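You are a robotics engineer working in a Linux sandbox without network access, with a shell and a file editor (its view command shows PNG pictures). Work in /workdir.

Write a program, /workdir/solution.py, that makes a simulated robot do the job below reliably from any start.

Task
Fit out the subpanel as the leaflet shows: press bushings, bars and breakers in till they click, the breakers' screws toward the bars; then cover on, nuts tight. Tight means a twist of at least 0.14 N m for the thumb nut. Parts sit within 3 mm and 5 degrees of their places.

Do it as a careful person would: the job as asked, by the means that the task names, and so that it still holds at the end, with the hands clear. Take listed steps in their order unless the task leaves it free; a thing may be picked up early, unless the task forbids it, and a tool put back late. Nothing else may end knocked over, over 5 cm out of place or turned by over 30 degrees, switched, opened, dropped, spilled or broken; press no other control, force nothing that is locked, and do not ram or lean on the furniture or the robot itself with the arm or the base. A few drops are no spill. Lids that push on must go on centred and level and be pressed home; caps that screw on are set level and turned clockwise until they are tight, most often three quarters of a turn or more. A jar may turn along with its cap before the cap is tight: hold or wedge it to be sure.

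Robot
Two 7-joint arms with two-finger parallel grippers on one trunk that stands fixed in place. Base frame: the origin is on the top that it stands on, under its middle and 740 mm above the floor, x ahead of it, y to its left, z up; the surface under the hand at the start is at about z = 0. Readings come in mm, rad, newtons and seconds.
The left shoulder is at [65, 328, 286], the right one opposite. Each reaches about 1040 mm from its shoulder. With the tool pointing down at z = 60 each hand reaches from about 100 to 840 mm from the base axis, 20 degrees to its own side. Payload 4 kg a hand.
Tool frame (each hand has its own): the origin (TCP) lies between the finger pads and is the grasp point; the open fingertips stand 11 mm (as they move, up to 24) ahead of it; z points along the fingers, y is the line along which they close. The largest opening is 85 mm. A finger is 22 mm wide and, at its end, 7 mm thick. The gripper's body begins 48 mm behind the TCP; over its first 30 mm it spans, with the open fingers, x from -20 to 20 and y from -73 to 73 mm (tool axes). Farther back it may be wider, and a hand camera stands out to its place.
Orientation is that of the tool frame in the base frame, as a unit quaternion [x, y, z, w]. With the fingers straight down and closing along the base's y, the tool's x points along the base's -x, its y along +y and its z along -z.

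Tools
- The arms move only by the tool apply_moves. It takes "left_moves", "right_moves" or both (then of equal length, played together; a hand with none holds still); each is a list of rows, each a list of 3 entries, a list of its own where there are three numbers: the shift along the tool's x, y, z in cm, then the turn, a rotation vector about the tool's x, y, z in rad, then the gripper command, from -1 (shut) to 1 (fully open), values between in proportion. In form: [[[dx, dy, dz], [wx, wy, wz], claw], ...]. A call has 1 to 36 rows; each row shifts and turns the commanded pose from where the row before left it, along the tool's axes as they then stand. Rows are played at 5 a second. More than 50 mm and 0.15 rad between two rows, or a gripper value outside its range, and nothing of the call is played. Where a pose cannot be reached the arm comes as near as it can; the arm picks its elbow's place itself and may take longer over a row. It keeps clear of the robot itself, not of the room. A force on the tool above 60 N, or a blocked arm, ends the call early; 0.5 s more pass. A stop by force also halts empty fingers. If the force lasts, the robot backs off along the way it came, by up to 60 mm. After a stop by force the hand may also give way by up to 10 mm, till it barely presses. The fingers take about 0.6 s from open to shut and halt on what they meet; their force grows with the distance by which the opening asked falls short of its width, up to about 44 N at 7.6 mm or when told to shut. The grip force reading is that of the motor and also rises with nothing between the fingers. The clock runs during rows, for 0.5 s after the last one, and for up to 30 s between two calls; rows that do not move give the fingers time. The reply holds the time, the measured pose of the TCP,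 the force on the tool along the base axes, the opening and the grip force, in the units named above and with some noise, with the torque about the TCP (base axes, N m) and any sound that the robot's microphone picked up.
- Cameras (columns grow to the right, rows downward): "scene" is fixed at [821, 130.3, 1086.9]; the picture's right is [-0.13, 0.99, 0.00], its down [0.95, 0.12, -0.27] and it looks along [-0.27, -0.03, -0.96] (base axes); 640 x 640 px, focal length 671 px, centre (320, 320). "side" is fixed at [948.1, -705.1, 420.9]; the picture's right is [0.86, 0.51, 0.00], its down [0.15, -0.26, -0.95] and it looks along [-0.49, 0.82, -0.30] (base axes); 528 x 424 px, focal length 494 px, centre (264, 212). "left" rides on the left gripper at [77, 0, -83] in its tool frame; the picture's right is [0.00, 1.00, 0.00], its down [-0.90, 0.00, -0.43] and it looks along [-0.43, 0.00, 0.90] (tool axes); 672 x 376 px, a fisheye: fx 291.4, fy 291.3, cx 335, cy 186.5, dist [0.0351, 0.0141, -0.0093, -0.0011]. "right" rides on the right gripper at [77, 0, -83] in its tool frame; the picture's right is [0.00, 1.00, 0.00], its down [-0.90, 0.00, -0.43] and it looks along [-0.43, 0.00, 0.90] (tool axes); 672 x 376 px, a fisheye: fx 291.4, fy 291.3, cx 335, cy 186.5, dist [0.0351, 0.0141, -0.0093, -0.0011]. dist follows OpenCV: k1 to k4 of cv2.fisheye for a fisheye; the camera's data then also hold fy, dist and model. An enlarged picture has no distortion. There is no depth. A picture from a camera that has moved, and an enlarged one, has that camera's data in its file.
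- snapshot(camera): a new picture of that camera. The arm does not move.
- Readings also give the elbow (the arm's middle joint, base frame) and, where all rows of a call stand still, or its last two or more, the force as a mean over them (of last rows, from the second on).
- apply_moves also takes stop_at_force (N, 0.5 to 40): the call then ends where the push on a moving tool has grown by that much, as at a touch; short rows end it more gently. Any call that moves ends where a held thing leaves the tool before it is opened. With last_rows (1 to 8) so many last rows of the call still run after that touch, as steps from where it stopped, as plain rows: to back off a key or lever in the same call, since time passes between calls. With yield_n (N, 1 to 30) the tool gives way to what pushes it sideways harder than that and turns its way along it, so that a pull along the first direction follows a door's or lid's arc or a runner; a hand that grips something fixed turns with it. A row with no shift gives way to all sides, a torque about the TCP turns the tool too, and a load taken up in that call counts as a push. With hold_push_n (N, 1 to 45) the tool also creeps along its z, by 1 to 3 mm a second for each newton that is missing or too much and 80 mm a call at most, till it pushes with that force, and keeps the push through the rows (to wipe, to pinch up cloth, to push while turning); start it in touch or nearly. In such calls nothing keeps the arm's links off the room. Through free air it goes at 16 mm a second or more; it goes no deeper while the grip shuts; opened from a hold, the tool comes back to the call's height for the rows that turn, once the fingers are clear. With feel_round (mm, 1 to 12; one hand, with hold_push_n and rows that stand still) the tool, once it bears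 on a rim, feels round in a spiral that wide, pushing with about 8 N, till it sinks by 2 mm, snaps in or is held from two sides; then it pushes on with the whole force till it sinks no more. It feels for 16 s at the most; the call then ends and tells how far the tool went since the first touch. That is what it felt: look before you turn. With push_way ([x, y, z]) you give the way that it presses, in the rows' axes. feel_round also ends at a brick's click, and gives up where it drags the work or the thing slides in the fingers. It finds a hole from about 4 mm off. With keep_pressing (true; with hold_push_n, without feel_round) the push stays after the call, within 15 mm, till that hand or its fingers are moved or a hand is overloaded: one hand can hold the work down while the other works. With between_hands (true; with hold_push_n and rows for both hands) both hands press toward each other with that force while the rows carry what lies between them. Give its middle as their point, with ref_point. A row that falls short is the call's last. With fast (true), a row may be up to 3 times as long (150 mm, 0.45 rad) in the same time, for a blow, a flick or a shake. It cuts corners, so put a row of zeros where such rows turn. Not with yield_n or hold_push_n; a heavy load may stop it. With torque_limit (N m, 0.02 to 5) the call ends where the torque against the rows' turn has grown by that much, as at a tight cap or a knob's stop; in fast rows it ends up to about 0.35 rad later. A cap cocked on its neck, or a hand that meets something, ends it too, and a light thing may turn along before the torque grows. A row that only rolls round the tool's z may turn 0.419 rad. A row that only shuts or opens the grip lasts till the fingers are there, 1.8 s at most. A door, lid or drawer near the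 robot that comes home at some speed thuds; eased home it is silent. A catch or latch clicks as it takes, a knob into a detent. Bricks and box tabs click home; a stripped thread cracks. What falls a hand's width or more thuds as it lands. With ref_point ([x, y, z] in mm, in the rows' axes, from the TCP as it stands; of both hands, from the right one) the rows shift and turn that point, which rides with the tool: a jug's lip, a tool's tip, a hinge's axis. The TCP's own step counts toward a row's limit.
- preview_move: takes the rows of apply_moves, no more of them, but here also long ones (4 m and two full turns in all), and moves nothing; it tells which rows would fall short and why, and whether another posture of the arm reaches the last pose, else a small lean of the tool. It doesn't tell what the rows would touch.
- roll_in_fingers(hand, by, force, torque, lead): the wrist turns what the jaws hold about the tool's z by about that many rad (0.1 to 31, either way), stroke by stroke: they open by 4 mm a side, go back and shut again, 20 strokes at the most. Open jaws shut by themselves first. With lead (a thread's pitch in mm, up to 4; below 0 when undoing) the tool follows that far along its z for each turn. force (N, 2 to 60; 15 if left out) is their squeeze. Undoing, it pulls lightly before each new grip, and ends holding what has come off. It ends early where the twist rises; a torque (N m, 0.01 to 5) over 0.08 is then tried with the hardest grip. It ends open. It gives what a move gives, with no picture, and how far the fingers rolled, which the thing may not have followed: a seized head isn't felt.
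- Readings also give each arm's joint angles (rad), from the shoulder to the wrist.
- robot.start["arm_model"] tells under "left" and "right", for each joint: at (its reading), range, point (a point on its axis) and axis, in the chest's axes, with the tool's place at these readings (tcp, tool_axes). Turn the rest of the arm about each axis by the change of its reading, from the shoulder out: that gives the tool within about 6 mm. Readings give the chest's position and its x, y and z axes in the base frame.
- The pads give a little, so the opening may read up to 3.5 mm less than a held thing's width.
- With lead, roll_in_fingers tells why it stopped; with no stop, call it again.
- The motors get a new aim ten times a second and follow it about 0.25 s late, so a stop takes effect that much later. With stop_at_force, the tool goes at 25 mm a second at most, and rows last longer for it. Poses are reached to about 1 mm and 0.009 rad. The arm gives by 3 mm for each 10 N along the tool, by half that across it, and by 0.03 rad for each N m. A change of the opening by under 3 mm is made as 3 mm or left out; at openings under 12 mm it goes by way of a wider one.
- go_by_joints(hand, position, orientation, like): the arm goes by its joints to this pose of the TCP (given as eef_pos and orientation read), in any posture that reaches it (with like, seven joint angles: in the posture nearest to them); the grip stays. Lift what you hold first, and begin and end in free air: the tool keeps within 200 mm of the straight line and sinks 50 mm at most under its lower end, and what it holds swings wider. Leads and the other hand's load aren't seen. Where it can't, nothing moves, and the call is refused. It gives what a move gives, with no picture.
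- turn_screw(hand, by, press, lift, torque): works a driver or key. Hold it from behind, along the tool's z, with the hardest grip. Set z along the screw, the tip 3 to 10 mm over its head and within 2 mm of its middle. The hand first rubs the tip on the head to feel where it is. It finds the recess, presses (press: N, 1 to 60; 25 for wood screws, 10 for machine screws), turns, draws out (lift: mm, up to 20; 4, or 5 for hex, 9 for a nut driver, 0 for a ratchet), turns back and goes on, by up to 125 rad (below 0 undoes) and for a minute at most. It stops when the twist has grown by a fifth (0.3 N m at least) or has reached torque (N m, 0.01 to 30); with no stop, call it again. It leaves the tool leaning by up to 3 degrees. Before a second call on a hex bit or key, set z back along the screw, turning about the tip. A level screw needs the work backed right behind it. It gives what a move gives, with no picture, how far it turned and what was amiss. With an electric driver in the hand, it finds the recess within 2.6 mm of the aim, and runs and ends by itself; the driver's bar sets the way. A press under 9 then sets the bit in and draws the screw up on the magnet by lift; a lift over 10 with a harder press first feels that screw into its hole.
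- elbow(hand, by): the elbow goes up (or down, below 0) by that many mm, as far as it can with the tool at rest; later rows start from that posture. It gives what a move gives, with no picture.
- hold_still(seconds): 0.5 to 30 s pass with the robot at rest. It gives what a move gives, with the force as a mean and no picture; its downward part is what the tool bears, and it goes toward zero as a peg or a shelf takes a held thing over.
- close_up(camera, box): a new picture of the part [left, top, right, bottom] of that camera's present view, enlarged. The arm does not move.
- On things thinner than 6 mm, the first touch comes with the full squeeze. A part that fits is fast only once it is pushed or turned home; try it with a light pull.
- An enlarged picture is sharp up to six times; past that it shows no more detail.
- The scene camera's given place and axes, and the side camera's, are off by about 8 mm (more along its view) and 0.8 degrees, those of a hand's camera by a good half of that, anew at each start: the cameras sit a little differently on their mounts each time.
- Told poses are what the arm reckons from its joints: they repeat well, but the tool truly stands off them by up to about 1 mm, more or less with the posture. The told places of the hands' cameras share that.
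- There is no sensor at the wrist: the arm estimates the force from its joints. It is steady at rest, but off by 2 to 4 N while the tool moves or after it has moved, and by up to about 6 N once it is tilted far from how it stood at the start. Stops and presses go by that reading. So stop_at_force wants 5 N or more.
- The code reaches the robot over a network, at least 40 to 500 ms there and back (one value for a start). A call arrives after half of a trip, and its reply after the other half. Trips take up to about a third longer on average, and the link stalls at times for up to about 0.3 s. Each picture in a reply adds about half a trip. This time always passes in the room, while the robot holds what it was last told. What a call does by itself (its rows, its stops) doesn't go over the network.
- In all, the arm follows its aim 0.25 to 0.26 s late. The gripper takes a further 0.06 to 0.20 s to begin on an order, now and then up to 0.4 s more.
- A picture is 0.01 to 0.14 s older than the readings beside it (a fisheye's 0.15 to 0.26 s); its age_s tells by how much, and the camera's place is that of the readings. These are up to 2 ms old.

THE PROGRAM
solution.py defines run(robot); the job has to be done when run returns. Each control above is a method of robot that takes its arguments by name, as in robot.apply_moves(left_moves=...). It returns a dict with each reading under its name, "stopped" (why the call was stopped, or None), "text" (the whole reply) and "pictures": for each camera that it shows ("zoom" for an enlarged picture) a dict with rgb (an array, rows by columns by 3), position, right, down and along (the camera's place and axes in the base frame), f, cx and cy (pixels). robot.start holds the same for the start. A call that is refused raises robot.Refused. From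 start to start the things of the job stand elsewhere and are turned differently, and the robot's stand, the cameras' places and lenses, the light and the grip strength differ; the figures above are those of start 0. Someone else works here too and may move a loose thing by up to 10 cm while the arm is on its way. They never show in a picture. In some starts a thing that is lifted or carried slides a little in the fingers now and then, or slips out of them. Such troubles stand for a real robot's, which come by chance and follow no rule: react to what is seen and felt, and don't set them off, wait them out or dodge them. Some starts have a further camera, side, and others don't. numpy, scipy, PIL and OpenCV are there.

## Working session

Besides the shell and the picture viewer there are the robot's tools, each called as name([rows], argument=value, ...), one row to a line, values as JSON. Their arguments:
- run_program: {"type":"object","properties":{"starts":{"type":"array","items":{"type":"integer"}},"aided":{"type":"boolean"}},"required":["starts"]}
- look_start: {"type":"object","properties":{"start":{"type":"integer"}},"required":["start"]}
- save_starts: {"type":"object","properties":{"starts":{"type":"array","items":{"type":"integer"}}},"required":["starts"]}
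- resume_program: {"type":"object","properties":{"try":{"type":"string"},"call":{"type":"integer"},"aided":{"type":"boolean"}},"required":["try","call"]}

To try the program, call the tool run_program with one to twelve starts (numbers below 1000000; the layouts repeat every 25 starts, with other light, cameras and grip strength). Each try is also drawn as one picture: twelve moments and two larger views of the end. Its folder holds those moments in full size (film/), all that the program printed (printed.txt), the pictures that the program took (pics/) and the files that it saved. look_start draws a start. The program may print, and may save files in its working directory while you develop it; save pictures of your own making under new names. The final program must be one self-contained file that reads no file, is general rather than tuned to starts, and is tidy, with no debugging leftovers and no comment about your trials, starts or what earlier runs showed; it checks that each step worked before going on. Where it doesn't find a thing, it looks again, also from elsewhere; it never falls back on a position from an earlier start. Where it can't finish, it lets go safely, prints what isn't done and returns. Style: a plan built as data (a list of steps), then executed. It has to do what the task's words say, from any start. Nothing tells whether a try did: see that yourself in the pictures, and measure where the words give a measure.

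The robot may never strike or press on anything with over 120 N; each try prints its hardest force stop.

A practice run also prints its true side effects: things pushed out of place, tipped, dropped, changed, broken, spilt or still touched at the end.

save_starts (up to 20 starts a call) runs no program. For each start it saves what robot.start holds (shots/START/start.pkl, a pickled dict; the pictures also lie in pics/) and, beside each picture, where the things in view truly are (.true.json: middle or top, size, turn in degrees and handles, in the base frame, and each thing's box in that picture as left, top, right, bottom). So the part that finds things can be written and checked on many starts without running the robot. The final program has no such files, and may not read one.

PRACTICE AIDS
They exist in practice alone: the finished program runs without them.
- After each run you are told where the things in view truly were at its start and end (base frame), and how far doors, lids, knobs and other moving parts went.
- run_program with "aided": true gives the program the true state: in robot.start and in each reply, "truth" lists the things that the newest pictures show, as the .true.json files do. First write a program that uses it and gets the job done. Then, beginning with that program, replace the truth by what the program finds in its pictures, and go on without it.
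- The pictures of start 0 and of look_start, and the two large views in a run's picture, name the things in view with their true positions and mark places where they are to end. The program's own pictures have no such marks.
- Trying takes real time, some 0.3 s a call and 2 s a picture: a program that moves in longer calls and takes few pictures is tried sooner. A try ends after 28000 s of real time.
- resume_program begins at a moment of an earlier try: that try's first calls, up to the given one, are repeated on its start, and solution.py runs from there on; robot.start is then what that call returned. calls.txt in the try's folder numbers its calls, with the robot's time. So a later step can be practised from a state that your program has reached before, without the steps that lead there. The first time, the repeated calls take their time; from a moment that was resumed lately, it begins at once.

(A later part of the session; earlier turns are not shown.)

```bash
cd /workdir/dev; cat src/a_geom.py src/b_shapes.py
```

```text
"""Fits out the subpanel: bushings, bars, breakers, cover, thumb nuts.

Parts are found by fitting their known shapes to the edges in the pictures.  A part that lies on
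its side is turned upright by passing it from one hand to the other.  Units: mm, rad, N.
"""
from dataclasses import dataclass, field
from functools import cached_property, lru_cache, partial
from itertools import product

import cv2
import numpy as np
from scipy.optimize import least_squares
from scipy.spatial.transform import Rotation

X, Y, Z = np.eye(3)
DEG = np.pi / 180
FINGERS_DOWN = np.diag([-1.0, 1.0, -1.0])


# ---------------------------------------------------------------- geometry

def turn(vector):
    return cv2.Rodrigues(np.asarray(vector, float))[0]


def turn_of(matrix):
    return Rotation.from_matrix(matrix[:3, :3]).as_rotvec()


def pose(place=(0, 0, 0), axes=None):
    out = np.eye(4)
    out[:3, 3] = place
    if axes is not None:
        out[:3, :3] = axes
    return out


def spin(vector):
    return pose(axes=turn(vector))


def inverse(frame):
    return pose(-frame[:3, :3].T @ frame[:3, 3], frame[:3, :3].T)


def carry(frame, points):
    return np.asarray(points, float) @ frame[:3, :3].T + frame[:3, 3]


def shifted(frame, by):
    return pose(by) @ frame


def as_frame(six):
    return pose(six[:3], turn(six[3:]))


def as_six(frame):
    return np.r_[frame[:3, 3], turn_of(frame)]


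def unit(vectors):
    return vectors / (np.linalg.norm(vectors, axis=-1, keepdims=True) + 1e-12)


def gap(a, b):
    """Distance and angle between two frames."""
    cosine = (np.trace(a[:3, :3].T @ b[:3, :3]) - 1) / 2
    return np.linalg.norm(a[:3, 3] - b[:3, 3]), np.arccos(np.clip(cosine, -1, 1))


def swing_between(a, b):
    """The least turn that brings one direction onto another."""
    axis = np.cross(a, b)
    return unit(axis) * np.arctan2(np.linalg.norm(axis), a @ b)


def heading(vector):
    return np.arctan2(vector[1], vector[0])


def rectangle(x0, x1, y0, y1, z, inset=0.0):
    x0, x1, y0, y1 = x0 + inset, x1 - inset, y0 + inset, y1 - inset
    return np.array([[x0, y0, z], [x1, y0, z], [x1, y1, z], [x0, y1, z]], float)


def circle(x, y, radius, z, count=20):
    angles = np.arange(count) * 2 * np.pi / count
    return np.c_[x + radius * np.cos(angles), y + radius * np.sin(angles), np.full(count, z)]


def ball(centre, radius):
    return centre + radius * np.r_[np.eye(3), -np.eye(3)]


def backed(tool, by):
    return tool @ pose(-Z * by)


def tilt_of(tool):
    """How far the fingers point from straight down."""
    return np.arccos(np.clip(-tool[2, 2], -1, 1))


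class Shape:
    """Convex solids with sample points on their edges and on their coloured faces."""

    def __init__(self, spacing=2.5):
        self.spacing = spacing
        self.solids, self.boxes, self.corners = [], [], []
        self._edges, self._patches = [], []

    def edge(self, a, b, left, right, smooth=False):
        count = max(1, int(np.linalg.norm(b - a) / self.spacing + 0.37))
        for share in (np.arange(count) + 0.5) / count:
            self._edges.append(np.r_[a + share * (b - a), unit(b - a), left, right, smooth])

    def outline(self, ring, normal=Z):
        for a, b in zip(ring, np.roll(ring, -1, 0)):
            self.edge(a, b, normal, normal)
        return self

    def paint(self, label, low, high, normal):
        """Marks a face by four points within it."""
        low, high = np.array(low, float), np.array(high, float)
        for shares in ((0.25, 0.25, 0.25), (0.25, 0.75, 0.75), (0.75, 0.25, 0.75), (0.75, 0.75, 0.25)):
            self._patches.append((label, np.r_[low + shares * (high - low), normal]))
        return self

    def paint_box(self, label, low, high):
        for axis, (side, corner) in product(range(3), ((-1, low), (1, high))):
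            flat = np.arange(3) == axis
            self.paint(label, np.where(flat, corner, low), np.where(flat, corner, high), side * flat)
        return self

    def loft(self, rings, edges=True, foot=True):
        """A convex solid through level rings, listed from the bottom up."""
        rings = np.array(rings)
        ahead = np.roll(rings, -1, 1)
        sides = unit(np.cross((ahead - rings)[:-1], rings[1:] - rings[:-1]))
        count = rings.shape[1]
        normals = np.r_[sides.reshape(-1, 3), [-Z, Z]]
        points = np.r_[rings[:-1].reshape(-1, 3), rings[[0, -1], 0]]
        self.solids.append(np.c_[normals, (normals * points).sum(1)])
        self.corners.append(rings.reshape(-1, 3))
        self.boxes.append((rings.min((0, 1)), rings.max((0, 1))))
        if edges:
            faces = np.r_[np.tile(-Z, (1, count, 1)), sides, np.tile(Z, (1, count, 1))]
            for level, k in product(range(len(rings)), range(count)):
                if level or foot:
                    self.edge(rings[level, k], ahead[level, k], faces[level, k], faces[level + 1, k])
                if level and rings[level, k, 2] - rings[level - 1, k, 2] > self.spacing:
                    self.edge(rings[level - 1, k], rings[level, k], sides[level - 1, k - 1],
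                              sides[level - 1, k], count > 4)
        return self

    def block(self, x0, x1, y0, y1, z0, z1, below=0.0, above=0.0, **options):
        levels = [(z0, below)] + [(z0 + below, 0)] * bool(below) + [(z1 - above, 0)] * bool(above)
        return self.loft([rectangle(x0, x1, y0, y1, *level) for level in levels + [(z1, above)]], **options)

    def drum(self, x, y, radius, z0, z1, above=0.0, **options):
        levels = [(radius, z0)] + [(radius, z1 - above)] * bool(above) + [(radius - above, z1)]
        return self.loft([circle(x, y, *level) for level in levels], **options)

    def sink_top(self, by):
        """Lets edges show that lie this far below the top of the last solid."""
        self.solids[-1][-1, 3] -= by
        return self

    def done(self):
        table = np.array(self._edges).reshape(-1, 13)
        self.points, self.tangents, self.left, self.right = (table[:, k:k + 3] for k in (0, 3, 6, 9))
        self.smooth = table[:, 12] > 0
        self.labels = np.array([label for label, _ in self._patches])
        self.patches = np.array([row for _, row in self._patches]).reshape(-1, 6)
        self.corners = np.concatenate(self.corners)
        self.centres, self.halves = np.mean(self.boxes, 1), np.ptp(self.boxes, axis=1) / 2
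        self.low, self.high = self.corners.min(0), self.corners.max(0)
        self.middle, self.radius = (self.low + self.high) / 2, np.linalg.norm(self.high - self.low) / 2
        self.grain = max(1.0, self.radius / 100)
        return self

    def hides(self, frame, eye, points, margin=0.0):
        """Which of the points cannot be seen from the eye because this shape stands in the way."""
        back = inverse(frame)
        start, rays = carry(back, points), carry(back, eye) - carry(back, points)
        lengths = np.linalg.norm(rays, axis=1)
        rays /= lengths[:, None]
        hidden = np.zeros(len(start), bool)
        near = np.flatnonzero(np.linalg.norm(np.cross(self.middle - start, rays), axis=1) < self.radius + margin)
        for planes in self.solids if len(near) else ():
            room = planes[:, 3] + margin - 0.15 - start[near] @ planes[:, :3].T
            rate = rays[near] @ planes[:, :3].T + 1e-12
            enter = np.where(rate < 0, room / rate, 0).max(1)
            leave = np.where(rate > 0, room / rate, np.inf).min(1)
            hidden[near] |= (np.maximum(enter, 0) < leave) & (enter < lengths[near])
        return hidden

    def edges_seen_from(self, eye):
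        sight = unit(eye - self.points)
        left, right = (self.left * sight).sum(1), (self.right * sight).sum(1)
        facing = np.where(self.smooth, left * right < 0, np.maximum(left, right) > 0.03)
        index = np.flatnonzero(facing & (np.abs((self.tangents * sight).sum(1)) < 0.95))
        return index[~self.hides(np.eye(4), eye, self.points[index])]

    def blocks(self, frame):
        """The boxes round the solids, as rows of centre, half sizes and axes."""
        rows = np.empty((len(self.boxes), 15))
        rows[:, :3], rows[:, 3:6], rows[:, 6:] = carry(frame, self.centres), self.halves, frame[:3, :3].ravel()
        return rows


def outside(points, blocks):
    """For each block and point, how far the point lies outside the block along the block's three axes."""
    return np.abs((points - blocks[:, None, :3]) @ blocks[:, 6:].reshape(-1, 3, 3)) - blocks[:, None, 3:6]


def distances(one, other, beyond=30.0):
    """For each block of `one`, a lower bound of its distance from `other`; below zero they overlap."""
    out = np.full(len(one), float(beyond))
    radii, middle = np.sqrt((one[:, 3:6] ** 2).sum(1)) + beyond, one[:, :3].mean(0)
    other = other[outside(middle, other).max((1, 2)) < (np.sqrt(((one[:, :3] - middle) ** 2).sum(1)) + radii).max()]
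    k, i = np.nonzero((np.maximum(outside(one[:, :3], other), 0) ** 2).sum(2) < radii ** 2)
    one, other = one[i], other[k]
    a, b = one[:, 6:].reshape(-1, 3, 3), other[:, 6:].reshape(-1, 3, 3)
    rows_a, rows_b = a.transpose(0, 2, 1), b.transpose(0, 2, 1)

    def parted(axes, pairs):
        spans = np.abs(axes @ a[pairs]) @ one[pairs, 3:6, None] + np.abs(axes @ b[pairs]) @ other[pairs, 3:6, None]
        return (np.abs(axes @ (other[pairs, :3] - one[pairs, :3])[..., None]) - spans).max((1, 2), initial=-np.inf)

    found = parted(np.concatenate([rows_a, rows_b], 1), slice(None))
    close = np.flatnonzero(found < beyond)
    crossed = np.cross(rows_a[close, :, None], rows_b[close, None]).reshape(-1, 9, 3)
    found[close] = np.maximum(found[close], parted(unit(crossed + 1e-6 * rows_a[close, :1]), close))
    np.minimum.at(out, i, found)
    return out
# ---------------------------------------------------------------- the things of the job
# Panel frame: x along the row of slots, y toward the cable holes, z up from the board it stands on.

BOARD_TOP, PITCH, FLOOR, SLOT_FLOOR, RIM = 14.0, 25.4, 6.7, 12.2, 56.0
HOLES = [(x, 68.0) for x in (-75.0, -15.0, 45.0)]
STUDS = [(108.0, 82.0), (-108.0, -82.0)]
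HOLDERS = {"neutral bar": (-30.0, -68.7), "ground bar": (70.0, -68.7)}


def slot_x(number):
    return (number - 4.5) * PITCH


def panel_shape():
    shape = Shape(3.0)
    for x in map(slot_x, range(1, 9)):
        shape.outline(rectangle(x - 5.2, x + 5.2, 13.8, 30.2, SLOT_FLOOR))
        shape.paint("mark", (x - 5, 14, SLOT_FLOOR), (x + 5, 30, SLOT_FLOOR), Z)
        shape.outline(rectangle(x - 9.7, x + 9.7, -8.7, 8.7, SLOT_FLOOR))
    shape.outline(rectangle(-125, 125, -100, 100, RIM)).outline(rectangle(-122, 122, -97, 97, RIM))
    for side in (1, -1):
        shape.block(*sorted((side * 122, side * 125)), -100, 100, 0, RIM, edges=False)
        shape.block(-125, 125, *sorted((side * 97, side * 100)), 0, RIM, edges=False)
    for x, y in STUDS:
        shape.block(x - 7, x + 7, y - 7, y + 7, FLOOR, RIM, foot=False).drum(x, y, 2.5, RIM, 69.5, edges=False)
    for x, y in HOLES:
        shape.outline(circle(x, y, 11, FLOOR))
    return shape.block(-107.5, 107.5, -39.3, 39.3, FLOOR, SLOT_FLOOR, edges=False).block(
        -125, 125, -100, 100, 0, FLOOR, edges=False).done()


def breaker_shape(poles):
    half, toggle = 12.7 * poles - 0.6, 12.7 * poles - 7.8
    shape = Shape()
    shape.block(0.7 - half, half - 0.7, -35, 35, 0, 6.5, below=1.6).block(-half, half, -35.7, 35.7, 6.5, 43.6)
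    shape.block(-half, half, -21.8, 21.8, 43.6, 57.9, above=1.4).block(-toggle, toggle, 2.2, 10.6, 57.9, 65.3)
    for x in (np.arange(poles) - (poles - 1) / 2) * PITCH:
        shape.outline(circle(x, -29, 5.2, 44.6, 12))
        shape.outline(rectangle(x - 5.1, x + 5.1, 20, 34.7, -36.2)[:, [0, 2, 1]], -Y)
        shape.paint("metal", (x - 5, -36.2, 20), (x + 5, -36.2, 34), -Y)
        shape.paint("metal", (x - 4.5, -33.5, 44.6), (x + 4.5, -24.5, 44.6), Z)
    shape.paint_box("mark", (-toggle, 2.4, 58), (toggle, 10.8, 65.3))
    for side in (1, -1):
        shape.paint("body", (side * half, -36, 0), (side * half, 36, 44), side * X)
        shape.paint("body", (-half, side * 12, 58), (half, side * 22, 58), Z)
    return shape.paint("body", (-half, 36, 7), (half, 36, 44), Y).done()


def bar_shape(half, screws, pitch):
    shape = Shape(2.0)
    shape.block(-half, half, -7, 7, 0, 9, below=1.2).block(2.4 - half, half - 2.4, -6.1, 6.1, 9, 20.6)
    for x in (np.arange(screws) - (screws - 1) / 2) * pitch:
        shape.outline(circle(x, 0, 3, 21, 8))
        for side in (1, -1):
            shape.outline(circle(x, 14.5, 2, side * 6.2, 6)[:, [0, 2, 1]], side * Y)
    for side in (1, -1):
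        shape.paint("mark", (-half, side * 7, 1), (half, side * 7, 9), side * Y)
        shape.paint("body", (-half, side * 6.1, 9), (half, side * 6.1, 12), side * Y)
        shape.paint("body", (-half, side * 3.5, 20.6), (half, side * 6, 20.6), Z)
    return shape.paint("mark", (-half, -7, 0), (half, 7, 0), -Z).done()


def painted_round(shape, radius, z0, z1):
    for way in (X, Y, -X, -Y):
        across = 0.4 * radius * np.cross(way, Z)
        shape.paint("body", radius * way - across + z0 * Z, radius * way + across + z1 * Z, way)
    return shape


def bushing_shape():
    shape = Shape().drum(0, 0, 10.6, 0, 5.8).drum(0, 0, 14.2, 5.8, 16, above=0.6).sink_top(1.6)
    shape.outline(circle(0, 0, 8.6, 16)).outline(circle(0, 0, 7, 14.4)).outline(circle(0, 0, 7, 0), -Z)
    shape.paint("body", (-15.4, -15.4, 16), (15.4, 15.4, 16), Z).paint("body", (-12.4, -12.4, 0), (12.4, 12.4, 0), -Z)
    return painted_round(shape, 14.3, 6, 16).done()


def nut_shape():
    shape = Shape().drum(0, 0, 10.2, 0, 11)
    for z, way in ((11, Z), (0, -Z)):
        shape.outline(circle(0, 0, 3.7, z, 10), way).paint("body", (-10, -10, z), (10, 10, z), way)
    return painted_round(shape, 10.3, 0, 11).done()


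def cover_shape():
    shape = Shape(4.0).outline(rectangle(-125, 125, -100, 100, 2)).outline(rectangle(-102.2, 102.2, -22.8, 22.8, 2))
    for side, (x, y) in zip((1, -1), STUDS):
        shape.block(-125, 125, *sorted((side * 22.8, side * 100)), 0, 2, edges=False)
        shape.block(*sorted((side * 102.2, side * 125)), -22.8, 22.8, 0, 2, edges=False)
        shape.block(-29, 29, side * 56 - 6, side * 56 + 6, 2, 20, above=1.2).outline(circle(x, y, 3.3, 2, 8))
        shape.paint("body", (-125, side * 70, 2), (125, side * 100, 2), Z)
    return shape.done()


def leaflet_shape():
    shape = Shape(8.0).block(-210, 210, 0, 316, -3, 0, edges=False).outline(rectangle(-210, 210, 0, 316, 0))
    for side, label in ((1, "right"), (-1, "left")):
        shape.paint("body", (side * 200, 0, 0), (side * 206, 160, 0), Z)
        shape.paint(label, (side * 216, 0, 0), (side * 232, 160, 0), Z)
    return shape.paint("front", (-300, -12, 0), (300, -8, 0), Z).done()


def tray_shape():
    shape = Shape(4.0).block(-60, 60, -60, 60, 0, 26)
    return shape.paint("body", (-60, -60, 26), (60, 60, 26), Z).done()


def bench_shape():
    """The table, the board, and the stops that hold the panel on it."""
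    shape = Shape(200.0).block(-900, 900, -400, 900, -60, -BOARD_TOP).block(-360, 360, -220, 120, -BOARD_TOP, 0)
    return shape.block(-138, -125, -30, 30, 0, 12).block(125, 138, -30, 30, 0, 12).block(-30, 30, -113, -100, 0, 12).done()


def bench_edges():
    """The board's sides and the table's front."""
    spans = [(-360, 360, y, y + 0.1) for y in (-220, 120)] + [(x, x + 0.1, -220, 120) for x in (-360, 360)]
    return [Shape(1e3).block(*span, -BOARD_TOP, 0).done() for span in spans + [(-700, 700, -500, -262)]]


def fingertip(opening):
    """How far the fingertips stand ahead of the TCP."""
    return np.sqrt(57.5 ** 2 - (opening / 2 - 5.7) ** 2) - 33


def pads_shape():
    """The edges of the wide open finger pads that the hand's own camera sees; their corners are rounded."""
    shape, tip = Shape(1.5), fingertip(85)
    for side in (1, -1):
        face, seam, back = side * np.array([42.7, 44.1, 49.3])
        shape.block(-9, 9, *sorted((face + 2 * side, face + 3 * side)), tip - 20, tip - 10, edges=False)
        for ends in (((11, seam, -36), (11, seam, -5)), ((11, back, -20), (11, back, -5)),
                     ((-11, face, -30), (-11, face, -5)), ((-6, face, 0), (6, face, 0)),
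                     ((9.5, face, -1.5), (9.5, back, -1.5)), ((11, seam, -37.5), (11, back, -37.5))):
            shape.edge(*(np.array(ends) + Z * tip), X, X)
    return shape.done()


@lru_cache(None)
def hand_shape(opening, with_wrist=True):
    shape, tip, face = Shape(), fingertip(opening), opening / 2
    finger = [(11, face, face + 7.5, tip - 38, tip), (11, face + 7.5, face + 13, tip - 42, tip - 4),
              (19.5, 0.4 * face + 4, face + 17, tip - 62, tip - 37), (13.5, face + 6, face + 23, tip - 50, tip - 41),
              (13.5, face + 6, face + 31, tip - 62, tip - 45), (20, 0, 73, -100, min(tip - 62, -48))]
    for side, (x, y0, y1, z0, z1) in product((1, -1), finger):
        shape.block(-x, x, *sorted((side * y0, side * y1)), z0, z1, edges=False)
    shape.block(-20, 20, -30, 30, -80, -48, edges=False)
    if with_wrist:
        for box in ((-60, 46, -46, 46, -130, -72), (62, 105, -20, 20, -118, -76),
                    (-48, 95, -52, 52, -190, -130), (-50, 50, -50, 50, -350, -190)):
            shape.block(*box, edges=False)
    return shape.done()


@dataclass(eq=False)
class Clamp:
    """Two faces that the fingers can take, the point between them, and how far the tips may pass that point."""
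    axis: np.ndarray
    width: float
    centre: tuple
    depth: float
    seats: bool = False


def breaker_clamps(half):
    clamps = [Clamp(Y, 44, (x, 0, 51), 6, True) for x in (0, 2.5)]
    for x in (half - 10, 10 - half):
        clamps += [Clamp(Y, 72, (x, 0, 22), 10), Clamp(Z, 58, (x, -12, 29), 8)]
        clamps += [Clamp(Z, 44, (x, y, 22), 8) for y in (-35, 35)]
    return clamps + [Clamp(X, 2 * half, (0, y, 29), 10) for y in (-22, 0, 22)]


def round_clamps(width, middle, depth, height):
    clamps = [Clamp(axis, width, (0, 0, middle), depth, True) for axis in (X, Y)]
    return clamps + [Clamp(Z, height, (0, 0, height / 2), depth)]


def bar_clamps(half):
    clamps = [Clamp(Y, 12.2, (x, 0, 15), 4, True) for x in (0, -8, 8)]
    if half < 38:
        clamps.append(Clamp(X, 2 * half, (0, 0, 7), 4))
    for x in (half - 9, 0, 9 - half):
        clamps += [Clamp(Z, 21, (x, 0, 10.5), 4), Clamp(Y, 14, (x, 0, 5), 4)]
    return clamps + [Clamp(Y, 12.2, (x, 0, 15), 4) for x in (half - 12, 12 - half)]


@dataclass(eq=False)
class Kind:
    """A sort of thing.

    rests: the ways it comes to lie, the upright one first, each with the turn after which it repeats.
    turns: how many turns about its z leave it the same.
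    """
    name: str
    shape: Shape
    colours: dict
    rests: list
    count: int = 1
    clamps: list = field(default_factory=list)
    turns: int = 1
    leans: bool = False

    @cached_property
    def symmetries(self):
        return [spin(Z * FULL * k / self.turns) for k in range(self.turns)]


def breaker(name, shape, body, toggle, count):
    rests = [(UPRIGHT, FULL), (turn(Y * np.pi / 2), FULL), (turn(-Y * np.pi / 2), FULL)]
    return Kind(name, shape, {"body": body, "mark": toggle, "metal": "brass"}, rests, count,
                breaker_clamps(shape.high[0]), leans=True)


def bar(name, shape, body, base):
    return Kind(name, shape, {"body": body, "mark": base}, [(UPRIGHT, np.pi), (turn(X * 94 * DEG), FULL)], 1,
                bar_clamps(shape.high[0]), 2, True)


UPRIGHT, FULL = np.eye(3), 2 * np.pi
ROUND_RESTS = [(UPRIGHT, 0.01), (turn(X * np.pi), 0.01)] + [(turn(way * np.pi / 2), FULL) for way in (X, Y, -X, -Y)]
BENCH, BENCH_EDGES, PADS, SINGLE = bench_shape(), bench_edges(), pads_shape(), breaker_shape(1)
STUD = Shape(1.0).drum(0, 0, 2.5, 0, 11.5, foot=False).outline(circle(0, 0, 3.3, 0)).done()
PANEL = Kind("panel", panel_shape(), {"mark": "coral"}, [(UPRIGHT, FULL)])
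KINDS = {kind.name: kind for kind in (
    Kind("bushing", bushing_shape(), {"body": "coral"}, ROUND_RESTS, 3,
         round_clamps(28, 11, 4, 16) + [Clamp(Y, 21, (0, 0, 2), 3)], 24),
    Kind("nut", nut_shape(), {"body": "silver"}, ROUND_RESTS, 2, round_clamps(20.4, 7, 2.5, 11), 24),
    bar("neutral bar", bar_shape(42, 9, 8.5), "silver", "white"),
    bar("ground bar", bar_shape(28, 6, 8.0), "brass", "green"),
    breaker("60 A breaker", breaker_shape(2), "black", "orange", 1),
    breaker("30 A breaker", SINGLE, "white", "green", 1),
    breaker("20 A breaker", SINGLE, "grey", "red", 2),
    breaker("15 A breaker", SINGLE, "black", "blue", 3),
    Kind("cover", cover_shape(), {"body": "grey"}, [(UPRIGHT, np.pi)], 1,
         [Clamp(Y, 12, (0, y, 11), 7.5, True) for y in (-56, 56)], 2),
    Kind("leaflet", leaflet_shape(), {"body": "white", "left": "dull", "right": "dull", "front": "dull"},
         [(turn(-Z * 0.3) @ turn(X * 57 * DEG), 0.6)]),
    Kind("tray", tray_shape(), {"body": "red"}, [(UPRIGHT, np.pi / 2)]))}
```

```bash
cd /workdir/dev; cat src/c_vision.py
```

```text
# ---------------------------------------------------------------- fitting shapes to pictures

WINDOW = 45.0


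def told_frame(picture):
    return pose(picture["position"], turn(turn_of(np.c_[picture["right"], picture["down"], picture["along"]])))


class View:
    """One pinhole picture.  `mounts` holds the correction of each camera's told place."""

    def __init__(self, camera, picture, mounts, screens=()):
        self.camera, self.mounts, self.screens = camera, mounts, list(screens)
        self.told = told_frame(picture)
        self.focal, self.centre = float(picture["f"]), np.array([picture["cx"], picture["cy"]], float) - 0.5
        self.rgb = picture["rgb"]
        self.size = np.array(self.rgb.shape[1::-1])
        self.tones = cv2.GaussianBlur(np.log(self.rgb.astype(np.float32) + 40), (0, 0), 0.8)
        self.brightness = np.log(np.percentile(self.rgb[::4, ::4].mean(2), 70) + 10)
        self.unexplained = np.ones(self.rgb.shape[:2], np.uint8)

    @property
    def frame(self):
        return self.told @ self.mounts[self.camera]

    def project(self, points):
        local = carry(inverse(self.frame), points)
        depth = np.maximum(local[..., 2], 1.0)
        return self.centre + self.focal * local[..., :2] / depth[..., None], depth

    def pass_over(self, things):
        """Keeps searches from being drawn to the edges of these things."""
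        self.unexplained[:] = 1
        for shape, frame, _ in things:
            pixels, depth = self.project(carry(frame, shape.corners))
            if depth.min() > 20:
                hull = cv2.convexHull(np.round(pixels).astype(np.int32))
                cv2.fillConvexPoly(self.unexplained, hull, 0)
                cv2.polylines(self.unexplained, [hull], True, 0, int(4 * self.focal / depth.mean()) + 1)

    def shows(self, points, others=(), border=4):
        pixels, _ = self.project(points)
        seen = ((pixels > border) & (pixels < self.size - 1 - border)).all(1)
        eye = self.frame[:3, 3]
        for shape, frame, margin in self.screens + list(others):
            index = np.flatnonzero(seen)
            seen[index] = ~shape.hides(frame, eye, points[index], margin)
        return seen


def sample(image, pixels):
    grid = pixels.reshape(len(pixels), -1, 2).astype(np.float32)
    values = cv2.remap(image, grid, None, cv2.INTER_LINEAR, borderMode=cv2.BORDER_REPLICATE)
    return values.reshape(pixels.shape[:-1] + image.shape[2:])


def visible_edges(view, shape, frame, others=()):
    """Indices of the edge samples that the view can show."""
    index = shape.edges_seen_from(carry(inverse(frame), view.frame[:3, 3]))
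    return index[view.shows(carry(frame, shape.points[index]), others)]


def match_edges(view, shape, frame, index, reach):
    """Looks across each sample for the picture's edge, `reach` mm at most to either side.

    Gives the points, the direction in which each is measured, its offset in mm and its strength.
    """
    points = carry(frame, shape.points[index])
    pixels, depth = view.project(points)
    along = unit(view.project(points + 0.1 * shape.tangents[index] @ frame[:3, :3].T)[0] - pixels)
    across = along[:, ::-1] * [-1, 1]
    scale = view.focal / np.median(depth)
    span = max(reach * scale, 1.5)
    steps = np.arange(-int(span) - 3, int(span) + 4)
    width = max(1.0, 0.7 * scale) * np.array([-1, 0, 1])
    grid = (pixels[:, None, None] + steps[:, None, None] * across[:, None, None]
            + width[:, None] * along[:, None, None])
    profile = sample(view.tones, grid).mean(2)
    slope = np.linalg.norm(profile[:, 2:] - profile[:, :-2], axis=2)
    before, middle, after = slope[:, :-2], slope[:, 1:-1], slope[:, 2:]
    offsets = steps[2:-2] + np.clip((after - before) / (4 * middle - 2 * after - 2 * before + 1e-6), -0.5, 0.5)
    strength = np.where((middle >= before) & (middle > after), middle ** 2 / (middle ** 2 + 0.08 ** 2), 0)
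    best = np.arange(len(index)), (strength * np.exp(-2 * (offsets / span) ** 2)).argmax(1)
    local = np.c_[across, -(across * (pixels - view.centre)).sum(1) / view.focal]
    return points, local @ view.frame[:3, :3].T, offsets[best] * depth / view.focal, strength[best]


def weights(offsets, strength, reach):
    return strength / (1 + (offsets / (0.4 * reach)) ** 2) ** 2


def nudged(frame, pivot, step):
    return pose(pivot + step[:3]) @ spin(step[3:]) @ pose(-pivot) @ frame


def fit(shape, frame, view, reaches, spread, others=(), expected=None, axes=np.eye(3)):
    """Moves the shape onto the picture's edges.

    `spread` tells how far it may stray from the expected frame, in three shifts and three turns along `axes`.
    """
    expected = frame if expected is None else expected
    basis = np.kron(np.eye(2), axes)
    prior = basis @ np.diag(1 / np.square(spread)) @ basis.T
    for count, reach in enumerate(reaches):
        if count % 3 == 0:
            index = visible_edges(view, shape, frame, others)
        pivot = carry(frame, shape.middle)
        normal = prior.copy()
        pull = prior @ np.r_[carry(expected, shape.middle) - pivot, cv2.Rodrigues(expected[:3, :3] @ frame[:3, :3].T)[0].ravel()]
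        if len(index) > 3:
            points, ways, offsets, strength = match_edges(view, shape, frame, index, reach)
            rates = np.c_[ways, np.cross(points - pivot, ways)]
            weighted = rates * weights(offsets, strength, reach)[:, None] / (0.4 + 0.3 * reach) ** 2
            normal += weighted.T @ rates
            pull += weighted.T @ offsets
        frame = nudged(frame, pivot, np.linalg.solve(normal, pull))
    return frame


def agreement(shape, frame, view, others=(), reach=1.5):
    """The share of the visible edge samples that lie on edges of the picture, and their number.

    Samples on the silhouette count double.
    """
    index = visible_edges(view, shape, frame, others)
    if len(index) <= 3:
        return 0.0, 0
    _, _, offsets, strength = match_edges(view, shape, frame, index, reach)
    sight = carry(inverse(frame), view.frame[:3, 3]) - shape.points[index]
    weight = 1 + ((shape.left[index] * sight).sum(1) * (shape.right[index] * sight).sum(1) < 0)
    return weight @ (strength * np.exp(-(1.5 * offsets / reach) ** 2)) / (weight.sum() + 4), len(index)


def edge_maps(view, plane, half, cell):
    """How much each cell of a square in the plane looks like an edge, for twelve directions."""
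    steps = np.arange(-half, half + 1) * cell
    grid = np.stack([*np.meshgrid(steps, steps), np.zeros((len(steps), len(steps)))], -1)
    pixels, depth = view.project(carry(plane, grid))
    blurred = cv2.GaussianBlur(view.tones, (0, 0), max(0.3, 0.4 * cell * view.focal / depth[half, half]))
    flat = sample(blurred, pixels)
    dx, dy = cv2.Sobel(flat, -1, 1, 0, scale=0.25), cv2.Sobel(flat, -1, 0, 1, scale=0.25)
    xx, yy, xy = (dx * dx).sum(2), (dy * dy).sum(2), (dx * dy).sum(2)
    total = xx + yy + 1e-9
    inside = ((pixels > 1) & (pixels < view.size - 2)).all(2)
    strength = total / (total + 0.12 ** 2) * inside * sample(view.unexplained, pixels)
    maps = [strength * ((xx * s * s + yy * c * c - 2 * xy * s * c) / total) ** 5
            for s, c in zip(np.sin(np.arange(12) * np.pi / 12), np.cos(np.arange(12) * np.pi / 12))]
    return [(50 * (each + cv2.dilate(each, np.ones((3, 3))))).astype(np.uint16) for each in maps]


def search(view, shape, guesses, plane, reach, cell, count):
    """Slides each guessed frame over the plane, `reach` mm each way; gives the frames that match best."""
    eye, half, margin = carry(inverse(plane), view.frame[:3, 3]), int(reach / cell), int(1.5 * shape.radius / cell) + 3
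    maps, side, peaks = edge_maps(view, plane, half + margin, cell), 2 * half + 1, []
    window = np.ones((2 * min(6, int(0.2 * shape.radius / cell) + 1) + 1,) * 2)

    def flattened(points):
        return (eye + (points - eye) * (eye[2] / (eye[2] - points[:, 2:])))[:, :2] / cell

    for guess in guesses:
        index, local = shape.edges_seen_from(carry(inverse(guess), view.frame[:3, 3])), inverse(plane) @ guess
        index = index[::len(index) // 130 + 1]
        spots = flattened(carry(local, shape.points[index]))
        ways = flattened(carry(local, shape.points[index] + shape.tangents[index])) - spots
        bins = np.round(np.arctan2(ways[:, 1], ways[:, 0]) * 12 / np.pi).astype(int) % 12
        score = np.zeros((side, side), np.uint16)
        for (x, y), way in zip(np.clip(np.round(spots).astype(int) + margin, 0, 2 * margin).tolist(), bins):
            score += maps[way][y:y + side, x:x + side]
        rows, columns = np.nonzero((score == cv2.dilate(score, window)) & (score > 5 * len(index)))
        for k in np.argsort(score[rows, columns])[:-count - 1:-1]:
            shift = plane[:3, :2] @ [columns[k] - half, rows[k] - half] * cell
            peaks.append((score[rows[k], columns[k]] / 100 / (len(index) + 8), shift, guess))
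    best = []
    for score, shift, guess in sorted(peaks, key=lambda peak: -peak[0])[:40 * count]:
        rivals = [other for _, moved, other in best if np.linalg.norm(moved - shift) < 0.4 * shape.radius]
        if len(best) < count and len(rivals) < 4 and all(gap(guess, other)[1] > 0.4 for other in rivals):
            best.append((score, shift, guess))
    return [(score, shifted(guess, shift)) for score, shift, guess in best]


@lru_cache(8)
def aspects(shape, is_round, distance):
    """How the shape's edges look from every side: the turn that shows that side, and the samples as complex numbers."""
    count = 16 if is_round else 340
    heights = np.cos((np.arange(count) + 0.5) * np.pi / count) if is_round else (np.arange(count) + 0.5) * 2 / count - 1
    found = []
    for number, height in enumerate(heights):
        way = turn(Z * 2.4 * number) @ [np.sqrt(1 - height ** 2), 0, height]
        axes, index = turn(swing_between(way, Z)), shape.edges_seen_from(shape.middle + distance * way)
        index = index[::len(index) // 80 + 1]
        ends = [(shape.points[index] + step * shape.tangents[index] - shape.middle) @ axes.T for step in (0, 1)]
        spots, ahead = (each[:, :2] @ [1, 1j] / (1 - each[:, 2] / distance) for each in ends)
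        found.append((axes, spots, ahead - spots))
    return found


def search_all_ways(view, shape, is_round, centre):
    """Tries every orientation within WINDOW of the centre; gives scores and frames."""
    eye, cell, margin = view.frame[:3, 3], shape.radius / 16, 21
    half, rolls = int(WINDOW / cell) + 2, np.exp(2j * np.pi * np.arange(32) / 32)[:, None]
    plane = pose(centre, turn(swing_between(Z, unit(eye - centre))))
    maps, side, peaks = np.array(edge_maps(view, plane, half + margin, cell), np.uint8), 2 * half + 1, []
    if maps.max(0)[margin // 2:-margin // 2, margin // 2:-margin // 2].sum() < 4000:
        return []
    patches = np.lib.stride_tricks.sliding_window_view(maps, (side, side), (1, 2))
    for axes, spots, ways in aspects(shape, is_round, round(np.linalg.norm(eye - centre) / 50) * 50):
        x, y = (np.clip(np.round(each / cell).astype(int) + margin, 0, 2 * margin) for each in ((spots * rolls).real, (spots * rolls).imag))
        scores = patches[np.round(np.angle(ways * rolls) * 12 / np.pi).astype(int) % 12, y, x].sum(1, dtype=np.uint16)
        best = scores.reshape(len(rolls), -1).max(1)
        for roll in np.argsort(best)[-8 if is_round else -2:]:
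            row, column = np.unravel_index(scores[roll].argmax(), (side, side))
            place = carry(plane, np.array([column - half, row - half, 0]) * cell)
            facing = turn(swing_between(plane[:3, 2], unit(eye - place))) @ plane[:3, :3] @ turn(Z * np.angle(rolls[roll, 0]))
            peaks.append((best[roll] / 100 / (len(spots) + 8), pose(place, facing @ axes) @ pose(-shape.middle)))
    return sorted(peaks, key=lambda peak: -peak[0])[:60]


def turned_about(shape, rest, place, step, span=2 * np.pi):
    """Frames that have the shape's middle over the place and its foot on it, turned step by step."""
    height = -((shape.corners - shape.middle) @ rest[2]).min()
    return [pose(place + Z * height, turn(Z * yaw) @ rest) @ pose(-shape.middle) for yaw in np.arange(0, span - 1e-6, step)]


def nearer_and_farther(view, shape, frame, offsets):
    sight = unit(carry(frame, shape.middle) - view.frame[:3, 3])
    return [shifted(frame, sight * offset) for offset in offsets]


def best_fit(shape, starts, view, reaches, spread, **options):
    """The best agreement and its frame, of the fits from several starts."""
    frames = [fit(shape, start, view, reaches, spread, **options) for start in starts]
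    scores = [agreement(shape, frame, view, options.get("others", ()), max(reaches[-1], 1.5))[0] for frame in frames]
    return max(scores), frames[np.argmax(scores)]


def sight_panel(view, rough):
    """The panel's frame as an uncalibrated picture shows it."""
    guesses = [frame for yaw in (-3, -1.5, 0, 1.5, 3)
               for frame in nearer_and_farther(view, PANEL.shape, rough @ spin(Z * yaw * DEG), (-16, -12, -8, -4, 0, 4, 8, 12, 16))]
    frame = search(view, PANEL.shape, guesses, shifted(rough, Z * 20), 45, 1.5, 1)[0][1]
    for offsets in ((-6, -3, 0, 3, 6), (-3, 0, 3)):
        score, frame = best_fit(PANEL.shape, nearer_and_farther(view, PANEL.shape, frame, offsets), view,
                                (6, 5, 4, 3, 3, 2, 2, 1.5, 1), (30, 30, 30, 0.02, 0.02, 0.1))
    return score, frame


def sight_pads(view, tool):
    """The tool's frame as an uncalibrated picture shows its open fingers."""
    view.screens = []
    guesses = nearer_and_farther(view, PADS, tool, np.arange(-12, 13, 2))
    plane = pose(carry(tool, PADS.middle), view.frame[:3, :3] @ FINGERS_DOWN)
    starts = [frame for _, frame in search(view, PADS, guesses, plane, 14, 0.7, 2)]
    return best_fit(PADS, starts, view, (2, 2, 1.5, 1, 1, 0.7, 0.7), (8, 8, 8, 0.01, 0.01, 0.01))


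def patch_tones(view, shape, frame, others=()):
    """Label, redness, blueness and brightness of each marked point that the view shows."""
    points, normals = carry(frame, shape.patches[:, :3]), shape.patches[:, 3:] @ frame[:3, :3].T
    eye = view.frame[:3, 3]
    seen = ((unit(eye - points) * normals).sum(1) > 0.25) & view.shows(points, [(shape, frame, 0.0), *others])
    if not seen.any():
        return shape.labels[seen], np.zeros((0, 3))
    red, green, blue = np.log(np.exp(sample(view.tones, view.project(points[seen])[0])) - 30).T
    return shape.labels[seen], np.c_[red - green, blue - green, (red + green + blue) / 3 - view.brightness]
```

```bash
cd /workdir/dev; cat src/d_arms.py src/e_cameras.py
```

```text
# ---------------------------------------------------------------- the arms

HANDS = ("left", "right")
OTHER = {"left": "right", "right": "left"}
SIDE = {"left": 1, "right": -1}
ROW_MM, ROW_RAD, HIGH, LINK_RADIUS, STIFFNESS = 45.0, 0.14, 350.0, 48.0, 2.7


class Arm:
    """The joints of one arm: where they put the tool, and how they follow it."""

    def __init__(self, start, hand):
        model = start["arm_model"][hand]
        chest = pose(start["chest position"], np.array(start["chest axes"]).T)
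        self.zero, self.range = np.array(model["at"]), np.array(model["range"])
        self.points, self.axes = carry(chest, model["point"]), unit(np.array(model["axis"])) @ chest[:3, :3].T
        self.tool = chest @ pose(model["tcp"], turn(turn_of(np.array(model["tool_axes"]).T)))
        self.twists = np.zeros((7, 4, 4))
        for twist, point, axis in zip(self.twists, self.points, self.axes):
            twist[:3, :3] = np.cross(np.eye(3), axis)
            twist[:3, 3] = -twist[:3, :3] @ point
        self.squares = self.twists @ self.twists
        self.shoulder = np.r_[self.points[0, :2], self.points[1, 2]]

    def chain(self, angles):
        """The tool's frame, and a point and the direction of each joint's axis."""
        change = (angles - self.zero)[:, None, None]
        moves = np.eye(4) + np.sin(change) * self.twists + (1 - np.cos(change)) * self.squares
        for k in range(1, 7):
            moves[k] = moves[k - 1] @ moves[k]
        points = (moves[:, :3, :3] @ self.points[..., None])[..., 0] + moves[:, :3, 3]
        return moves[6] @ self.tool, points, (moves[:, :3, :3] @ self.axes[..., None])[..., 0]

    def follow(self, angles, goal, raise_elbow=False, rounds=4):
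        """The joint angles after the tool has gone to the goal, or None if it does not get there."""
        angles = np.array(angles, float)
        for _ in range(rounds):
            tool, points, axes = self.chain(angles)
            error = np.r_[(goal[:3, 3] - tool[:3, 3]) / 1000, cv2.Rodrigues(goal[:3, :3] @ tool[:3, :3].T)[0].ravel()]
            if np.abs(error).max() < 2e-3 and not (raise_elbow and abs(angles[2]) > 0.03):
                return angles
            arms = (tool[:3, 3] - points) / 1000
            linear = axes[:, [1, 2, 0]] * arms[:, [2, 0, 1]] - axes[:, [2, 0, 1]] * arms[:, [1, 2, 0]]
            rates = np.vstack([linear.T, axes.T] + [np.eye(7)[2]] * raise_elbow)
            error = np.r_[error, [-angles[2]] * raise_elbow]
            change = rates.T @ np.linalg.solve(rates @ rates.T + 1e-5 * np.eye(len(rates)), error)
            angles += change * min(1.0, 0.5 / (np.abs(change).max() + 1e-9))
        return None

    def slack(self, angles):
        """How far the joints are from their ends and the elbow from being straight."""
        return min((angles - self.range[:, 0]).min(), (self.range[:, 1] - angles).min(), angles[3] - 0.3)

    def posture(self, goal):
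        """The joint angles that reach the goal with the elbow up, or None."""
        wrist = goal[:3, 3] - 309.5 * goal[:3, 2] - self.shoulder
        if not 235 < np.linalg.norm(wrist) < 730:
            return None
        angles = np.array([0, 0.5, 0, 1.5, 0, 1.1, 0])
        tool = self.chain(angles)[0]
        angles[0] = self.axes[0, 2] * (heading(wrist) - heading(tool[:3, 3] - self.shoulder))
        tool, _, axes = self.chain(angles)
        angles[6] = swing_and_twist(tool, goal)[1] * np.sign(axes[6] @ tool[:3, 2])
        angles = self.follow(angles, goal, True, 14)
        return None if angles is None else (angles + np.pi) % (2 * np.pi) - np.pi

    def links(self, angles):
        """Points along the upper arm and the forearm."""
        shoulder, elbow, wrist = self.chain(angles)[1][1::2]
        shares = np.arange(1, 8)[:, None] / 7
        return np.r_[shoulder + shares * (elbow - shoulder), elbow + shares * (wrist - elbow)]

    def room(self, angles, obstacles):
        return np.sqrt((np.maximum(outside(self.links(angles), obstacles), 0) ** 2).sum(2).min()) - LINK_RADIUS


def swing_and_twist(start, goal):
    """The least turn that brings one z onto the other, and the roll about z that is then left."""
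    swing = swing_between(start[:3, 2], goal[:3, 2])
    return swing, heading((turn(swing) @ start[:3, :3]).T @ goal[:3, 0])


def fingers_down(place, yaw):
    """The tool pointing down, with its x, the camera's side, toward `yaw`."""
    return pose(place, turn(Z * (yaw + np.pi)) @ FINGERS_DOWN)


def line(start, goal, step=ROW_MM):
    distance, angle = gap(start, goal)
    count = int(max(distance / step, angle / ROW_RAD)) + 1
    rotation = turn_of(inverse(start) @ goal)
    return [pose(start[:3, 3] + share * (goal - start)[:3, 3], start[:3, :3] @ turn(share * rotation))
            for share in np.arange(1, count + 1) / count]


def arc(start, goal, centre, height, bulge, long_way):
    """Up to a height, round the centre and down again; halfway it bulges upward and inward."""
    ends = [shifted(frame, Z * max(0.0, height - frame[2, 3])) for frame in (start, goal)]
    swing, twist = swing_and_twist(*ends)
    twist -= long_way * 2 * np.pi * np.sign(twist)
    a, b = (np.r_[np.linalg.norm(p[:2] - centre[:2]), heading(p - centre), p[2]] for p in (ends[0][:3, 3], ends[1][:3, 3]))
    length = np.linalg.norm(np.abs(b - a) * [1, max(a[0], b[0]), 1] + 4 * bulge * np.array([0.5, 0, 1]))
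    count = int(max(length / ROW_MM, np.hypot(np.linalg.norm(swing), twist) / ROW_RAD)) + 1
    frames = line(start, ends[0]) if ends[0][2, 3] > start[2, 3] else []
    for share in np.arange(1, count + 1) / count:
        radius, angle, z = a + share * (b - a) + 4 * share * (1 - share) * bulge * np.array([-0.5, 0, 1])
        frames.append(pose((centre[0] + radius * np.cos(angle), centre[1] + radius * np.sin(angle), z),
                           turn(share * swing) @ start[:3, :3] @ turn(share * twist * Z)))
    return frames + (line(ends[1], goal) if ends[1][2, 3] > goal[2, 3] else [])


class Trouble(Exception):
    """A step did not go as it should; it may work when tried afresh."""


class Rig:
    """The robot's calls, in frames and millimetres.  `aims` are the frames that the tools were last sent to."""

    def __init__(self, robot):
        self.robot, self.reading = robot, robot.start
        self.arms = {hand: Arm(robot.start, hand) for hand in HANDS}
        self.asked, self.clicks = {hand: 85.0 for hand in HANDS}, 0
        self.aims = {hand: self.tool(hand) for hand in HANDS}

    def call(self, name, **arguments):
        try:
            reply = getattr(self.robot, name)(**arguments)
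        except self.robot.Refused as refusal:
            raise Trouble(f"{name} was refused: {refusal}") from None
        self.clicks += "snap" in reply["text"].partition("heard")[2]
        if "left_eef_pos" in reply:
            self.reading = reply
            if name != "elbow" and "hand" in arguments:
                self.aims[arguments["hand"]] = self.tool(arguments["hand"])
        return reply

    def tool(self, hand):
        return pose(self.reading[f"{hand}_eef_pos"], Rotation.from_quat(self.reading[f"{hand}_orientation"]).as_matrix())

    def joints(self, hand):
        return np.array(self.reading[f"{hand}_joint angles"])

    def width(self, hand):
        return self.reading[f"{hand}_grip_width"]

    def force(self, hand):
        return np.array(self.reading[f"{hand}_contact_force"])

    def blocks(self, hand):
        links = [np.r_[point, [LINK_RADIUS] * 3, np.eye(3).ravel()] for point in self.arms[hand].links(self.joints(hand))]
        return np.r_[hand_shape(round(self.width(hand))).blocks(self.tool(hand)), links]

    def play(self, hand, frames, opening=None, **options):
        """Moves the tool through the frames; gives the last reply."""
        if opening is not None:
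            self.asked[hand] = float(np.clip(opening, 0, 85))
        before, rows = self.aims[hand], []
        for frame in frames:
            step = inverse(before) @ frame
            rows.append([list(step[:3, 3] / 10), list(turn_of(step)), self.asked[hand] / 42.5 - 1])
            before = frame
        for first in range(0, len(rows), 36):
            reply = self.call("apply_moves", **{f"{hand}_moves": rows[first:first + 36]}, **options)
            if reply["stopped"]:
                break
        self.aims[hand] = self.tool(hand) if reply["stopped"] else before
        return reply

    def go(self, hand, goal, opening=None, step=ROW_MM, **options):
        return self.play(hand, line(self.aims[hand], goal, step), opening, **options)

    def grip(self, hand, opening):
        return self.play(hand, [self.aims[hand]], opening)

    def push(self, hand, force, **options):
        """Presses straight down; the arm gives, so its aim then lies deeper than the tool."""
        aim = self.aims[hand]
        reply = self.play(hand, [aim] * 4, hold_push_n=force, push_way=list(-aim[2, :3]), **options)
        self.aims[hand] = shifted(self.tool(hand), -Z * max(0.0, self.force(hand)[2]) / STIFFNESS)
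        return reply

    def by_joints(self, hand, goal, like):
        return self.call("go_by_joints", hand=hand, position=list(goal[:3, 3]), like=list(like),
                         orientation=list(Rotation.from_matrix(goal[:3, :3]).as_quat()))

    def route(self, hand, goal, body, obstacles):
        """The cheapest free way to the goal, as stretches between which the elbow is raised."""
        arm, start = self.arms[hand], self.aims[hand]
        at_ends = distances(np.r_[body(start), body(goal)], obstacles).min() - 2
        ways = [arc(start, goal, arm.shoulder, *options) for options in product((0, 190, 260, 350), (0, 90), (False, True))]
        for margin, frames in product((25, 14, 7), sorted(ways, key=len)):
            angles, stretches = self.joints(hand), [[]]
            checked = (frame for before, after in zip([start] + frames, frames) for frame in line(before, after, margin))
            if any(distances(body(frame), obstacles).min() < min(margin, at_ends) for frame in checked):
                continue
            for before, frame in zip([start] + frames, frames):
                after = arm.follow(angles, frame)
                if (after is None or arm.slack(after) < 0.04 or abs(after[2] * np.sin(after[1])) > 0.5
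                        or arm.room(after, obstacles) < 0):
                    angles = arm.follow(angles, before, True, 14)
                    after = None if angles is None else arm.follow(angles, frame)
                    stretches.append([])
                if after is None or arm.slack(after) < 0.03 or arm.room(after, obstacles) < 0:
                    break
                angles = after
                stretches[-1].append(frame)
            else:
                return stretches
        return None

    def travel(self, hand, goal, body, obstacles, opening=None):
        """Takes a free way to the goal; failing that, the arm changes its posture high above the bench."""
        stretches = self.route(hand, goal, body, obstacles)
        if stretches is None:
            start, high = (shifted(frame, Z * (HIGH + 30 - frame[2, 3])) for frame in (self.tool(hand), goal))
            like = self.arms[hand].posture(high)
            if like is None:
                raise Trouble(f"the {hand} hand has no free way")
            self.sure(self.go(hand, start))
            self.sure(self.by_joints(hand, high, like))
            stretches = self.route(hand, goal, body, obstacles)
            if stretches is None:
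                raise Trouble(f"the {hand} hand has no free way down")
        for number, frames in enumerate(stretches):
            if number:
                self.call("elbow", hand=hand, by=300)
            if frames:
                self.sure(self.play(hand, frames, opening))
        self.settle(hand, goal, 2.0)

    def settle(self, hand, goal, within=0.5):
        """Lets the tool come to rest at the goal, and corrects what it still stands off."""
        for attempt in range(4):
            distance, angle = gap(self.tool(hand), goal)
            if max(distance, 80 * angle) < within * (1 + attempt / 3):
                return
            if attempt:
                self.aims[hand] = self.tool(hand)
            self.sure(self.go(hand, goal))
        if gap(self.tool(hand), goal)[0] > within + 2:
            self.aims[hand] = self.tool(hand)
            raise Trouble(f"the {hand} hand does not reach its aim")

    @staticmethod
    def sure(reply):
        if reply["stopped"]:
            raise Trouble(reply["stopped"])
# ---------------------------------------------------------------- the cameras

class Cameras:
    """Takes enlarged pictures of places in the room."""

    def __init__(self, rig):
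        self.rig, self.lenses = rig, rig.robot.start["pictures"]
        self.mounts = {camera: np.eye(4) for camera in ("scene", *HANDS)}
        self.seats = {hand: inverse(rig.tool(hand)) @ told_frame(self.lenses[hand]) for hand in HANDS}

    def frame(self, camera):
        told = self.rig.tool(camera) @ self.seats[camera] if camera in HANDS else told_frame(self.lenses[camera])
        return told @ self.mounts[camera]

    def pixels(self, camera, points):
        lens, local = self.lenses[camera], carry(inverse(self.frame(camera)), points)
        angle = np.arctan2(np.linalg.norm(local[:, :2], axis=1), local[:, 2])
        radius = np.tan(angle)
        if lens.get("model") == "fisheye":
            radius = angle * np.polyval([*lens["dist"][::-1], 1], angle ** 2)
        return [lens["cx"], lens["cy"]] + lens["f"] * radius[:, None] * unit(local[:, :2])

    def overview(self):
        return View("scene", self.rig.call("snapshot", camera="scene")["pictures"]["scene"], self.mounts)

    def look(self, camera, points):
        """A picture that just takes in the points, as far as the camera sees them."""
        size = np.array(self.lenses[camera]["rgb"].shape[1::-1])
        pixels = np.clip(self.pixels(camera, points), 0, size)
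        half = np.clip(np.ptp(pixels, axis=0).max() / 2, size.max() / 12, size.min() / 2)
        centre = np.clip((pixels.min(0) + pixels.max(0)) / 2, half, size - half)
        reply = self.rig.call("close_up", camera=camera, box=[int(v) for v in np.r_[centre - half, centre + half]])
        screens = [(hand_shape(round(self.rig.width(hand)), hand != camera), self.rig.tool(hand), 2.0)
                   for hand in HANDS]
        return View(camera, reply["pictures"]["zoom"], self.mounts, screens)

    def aim(self, hand, target, distance, axes):
        """The tool's frame, with these axes, that has the target in the middle of the hand's picture."""
        return pose(target - axes @ carry(self.seats[hand], distance * Z), axes)

    def align(self, hand, sightings, pads):
        """Sets the camera's mount so that its sightings of the panel and of its own fingers agree.

        A sighting is the camera's told frame and the frame seen from it; with the pads the tool's frame comes too.
        Gives the panel's frame.
        """
        def misfit(values):
            mount, panel = as_frame(values[:6]), sightings[0][1] @ as_frame(values[6:])
            errors = [as_six(inverse(panel) @ told @ mount @ inverse(told) @ seen) for told, seen in sightings]
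            near = [carry(told @ mount @ inverse(told) @ seen, PADS.middle) - carry(tool, PADS.middle) for told, seen, tool in pads]
            return np.r_[np.ravel(errors / np.array([0.6, 0.6, 0.7, 0.004, 0.004, 0.003])), np.median(near, 0) / 0.2,
                         values[:6] / [6, 6, 6, 0.01, 0.01, 0.01], panel[2, 3] - BOARD_TOP, panel[2, :2] / 0.002]

        solution = least_squares(misfit, np.zeros(12))
        if np.abs(solution.fun).max() > 6:
            raise Trouble(f"the {hand} camera's pictures of the panel disagree")
        self.mounts[hand] = as_frame(solution.x[:6])
        return sightings[0][1] @ as_frame(solution.x[6:])
```

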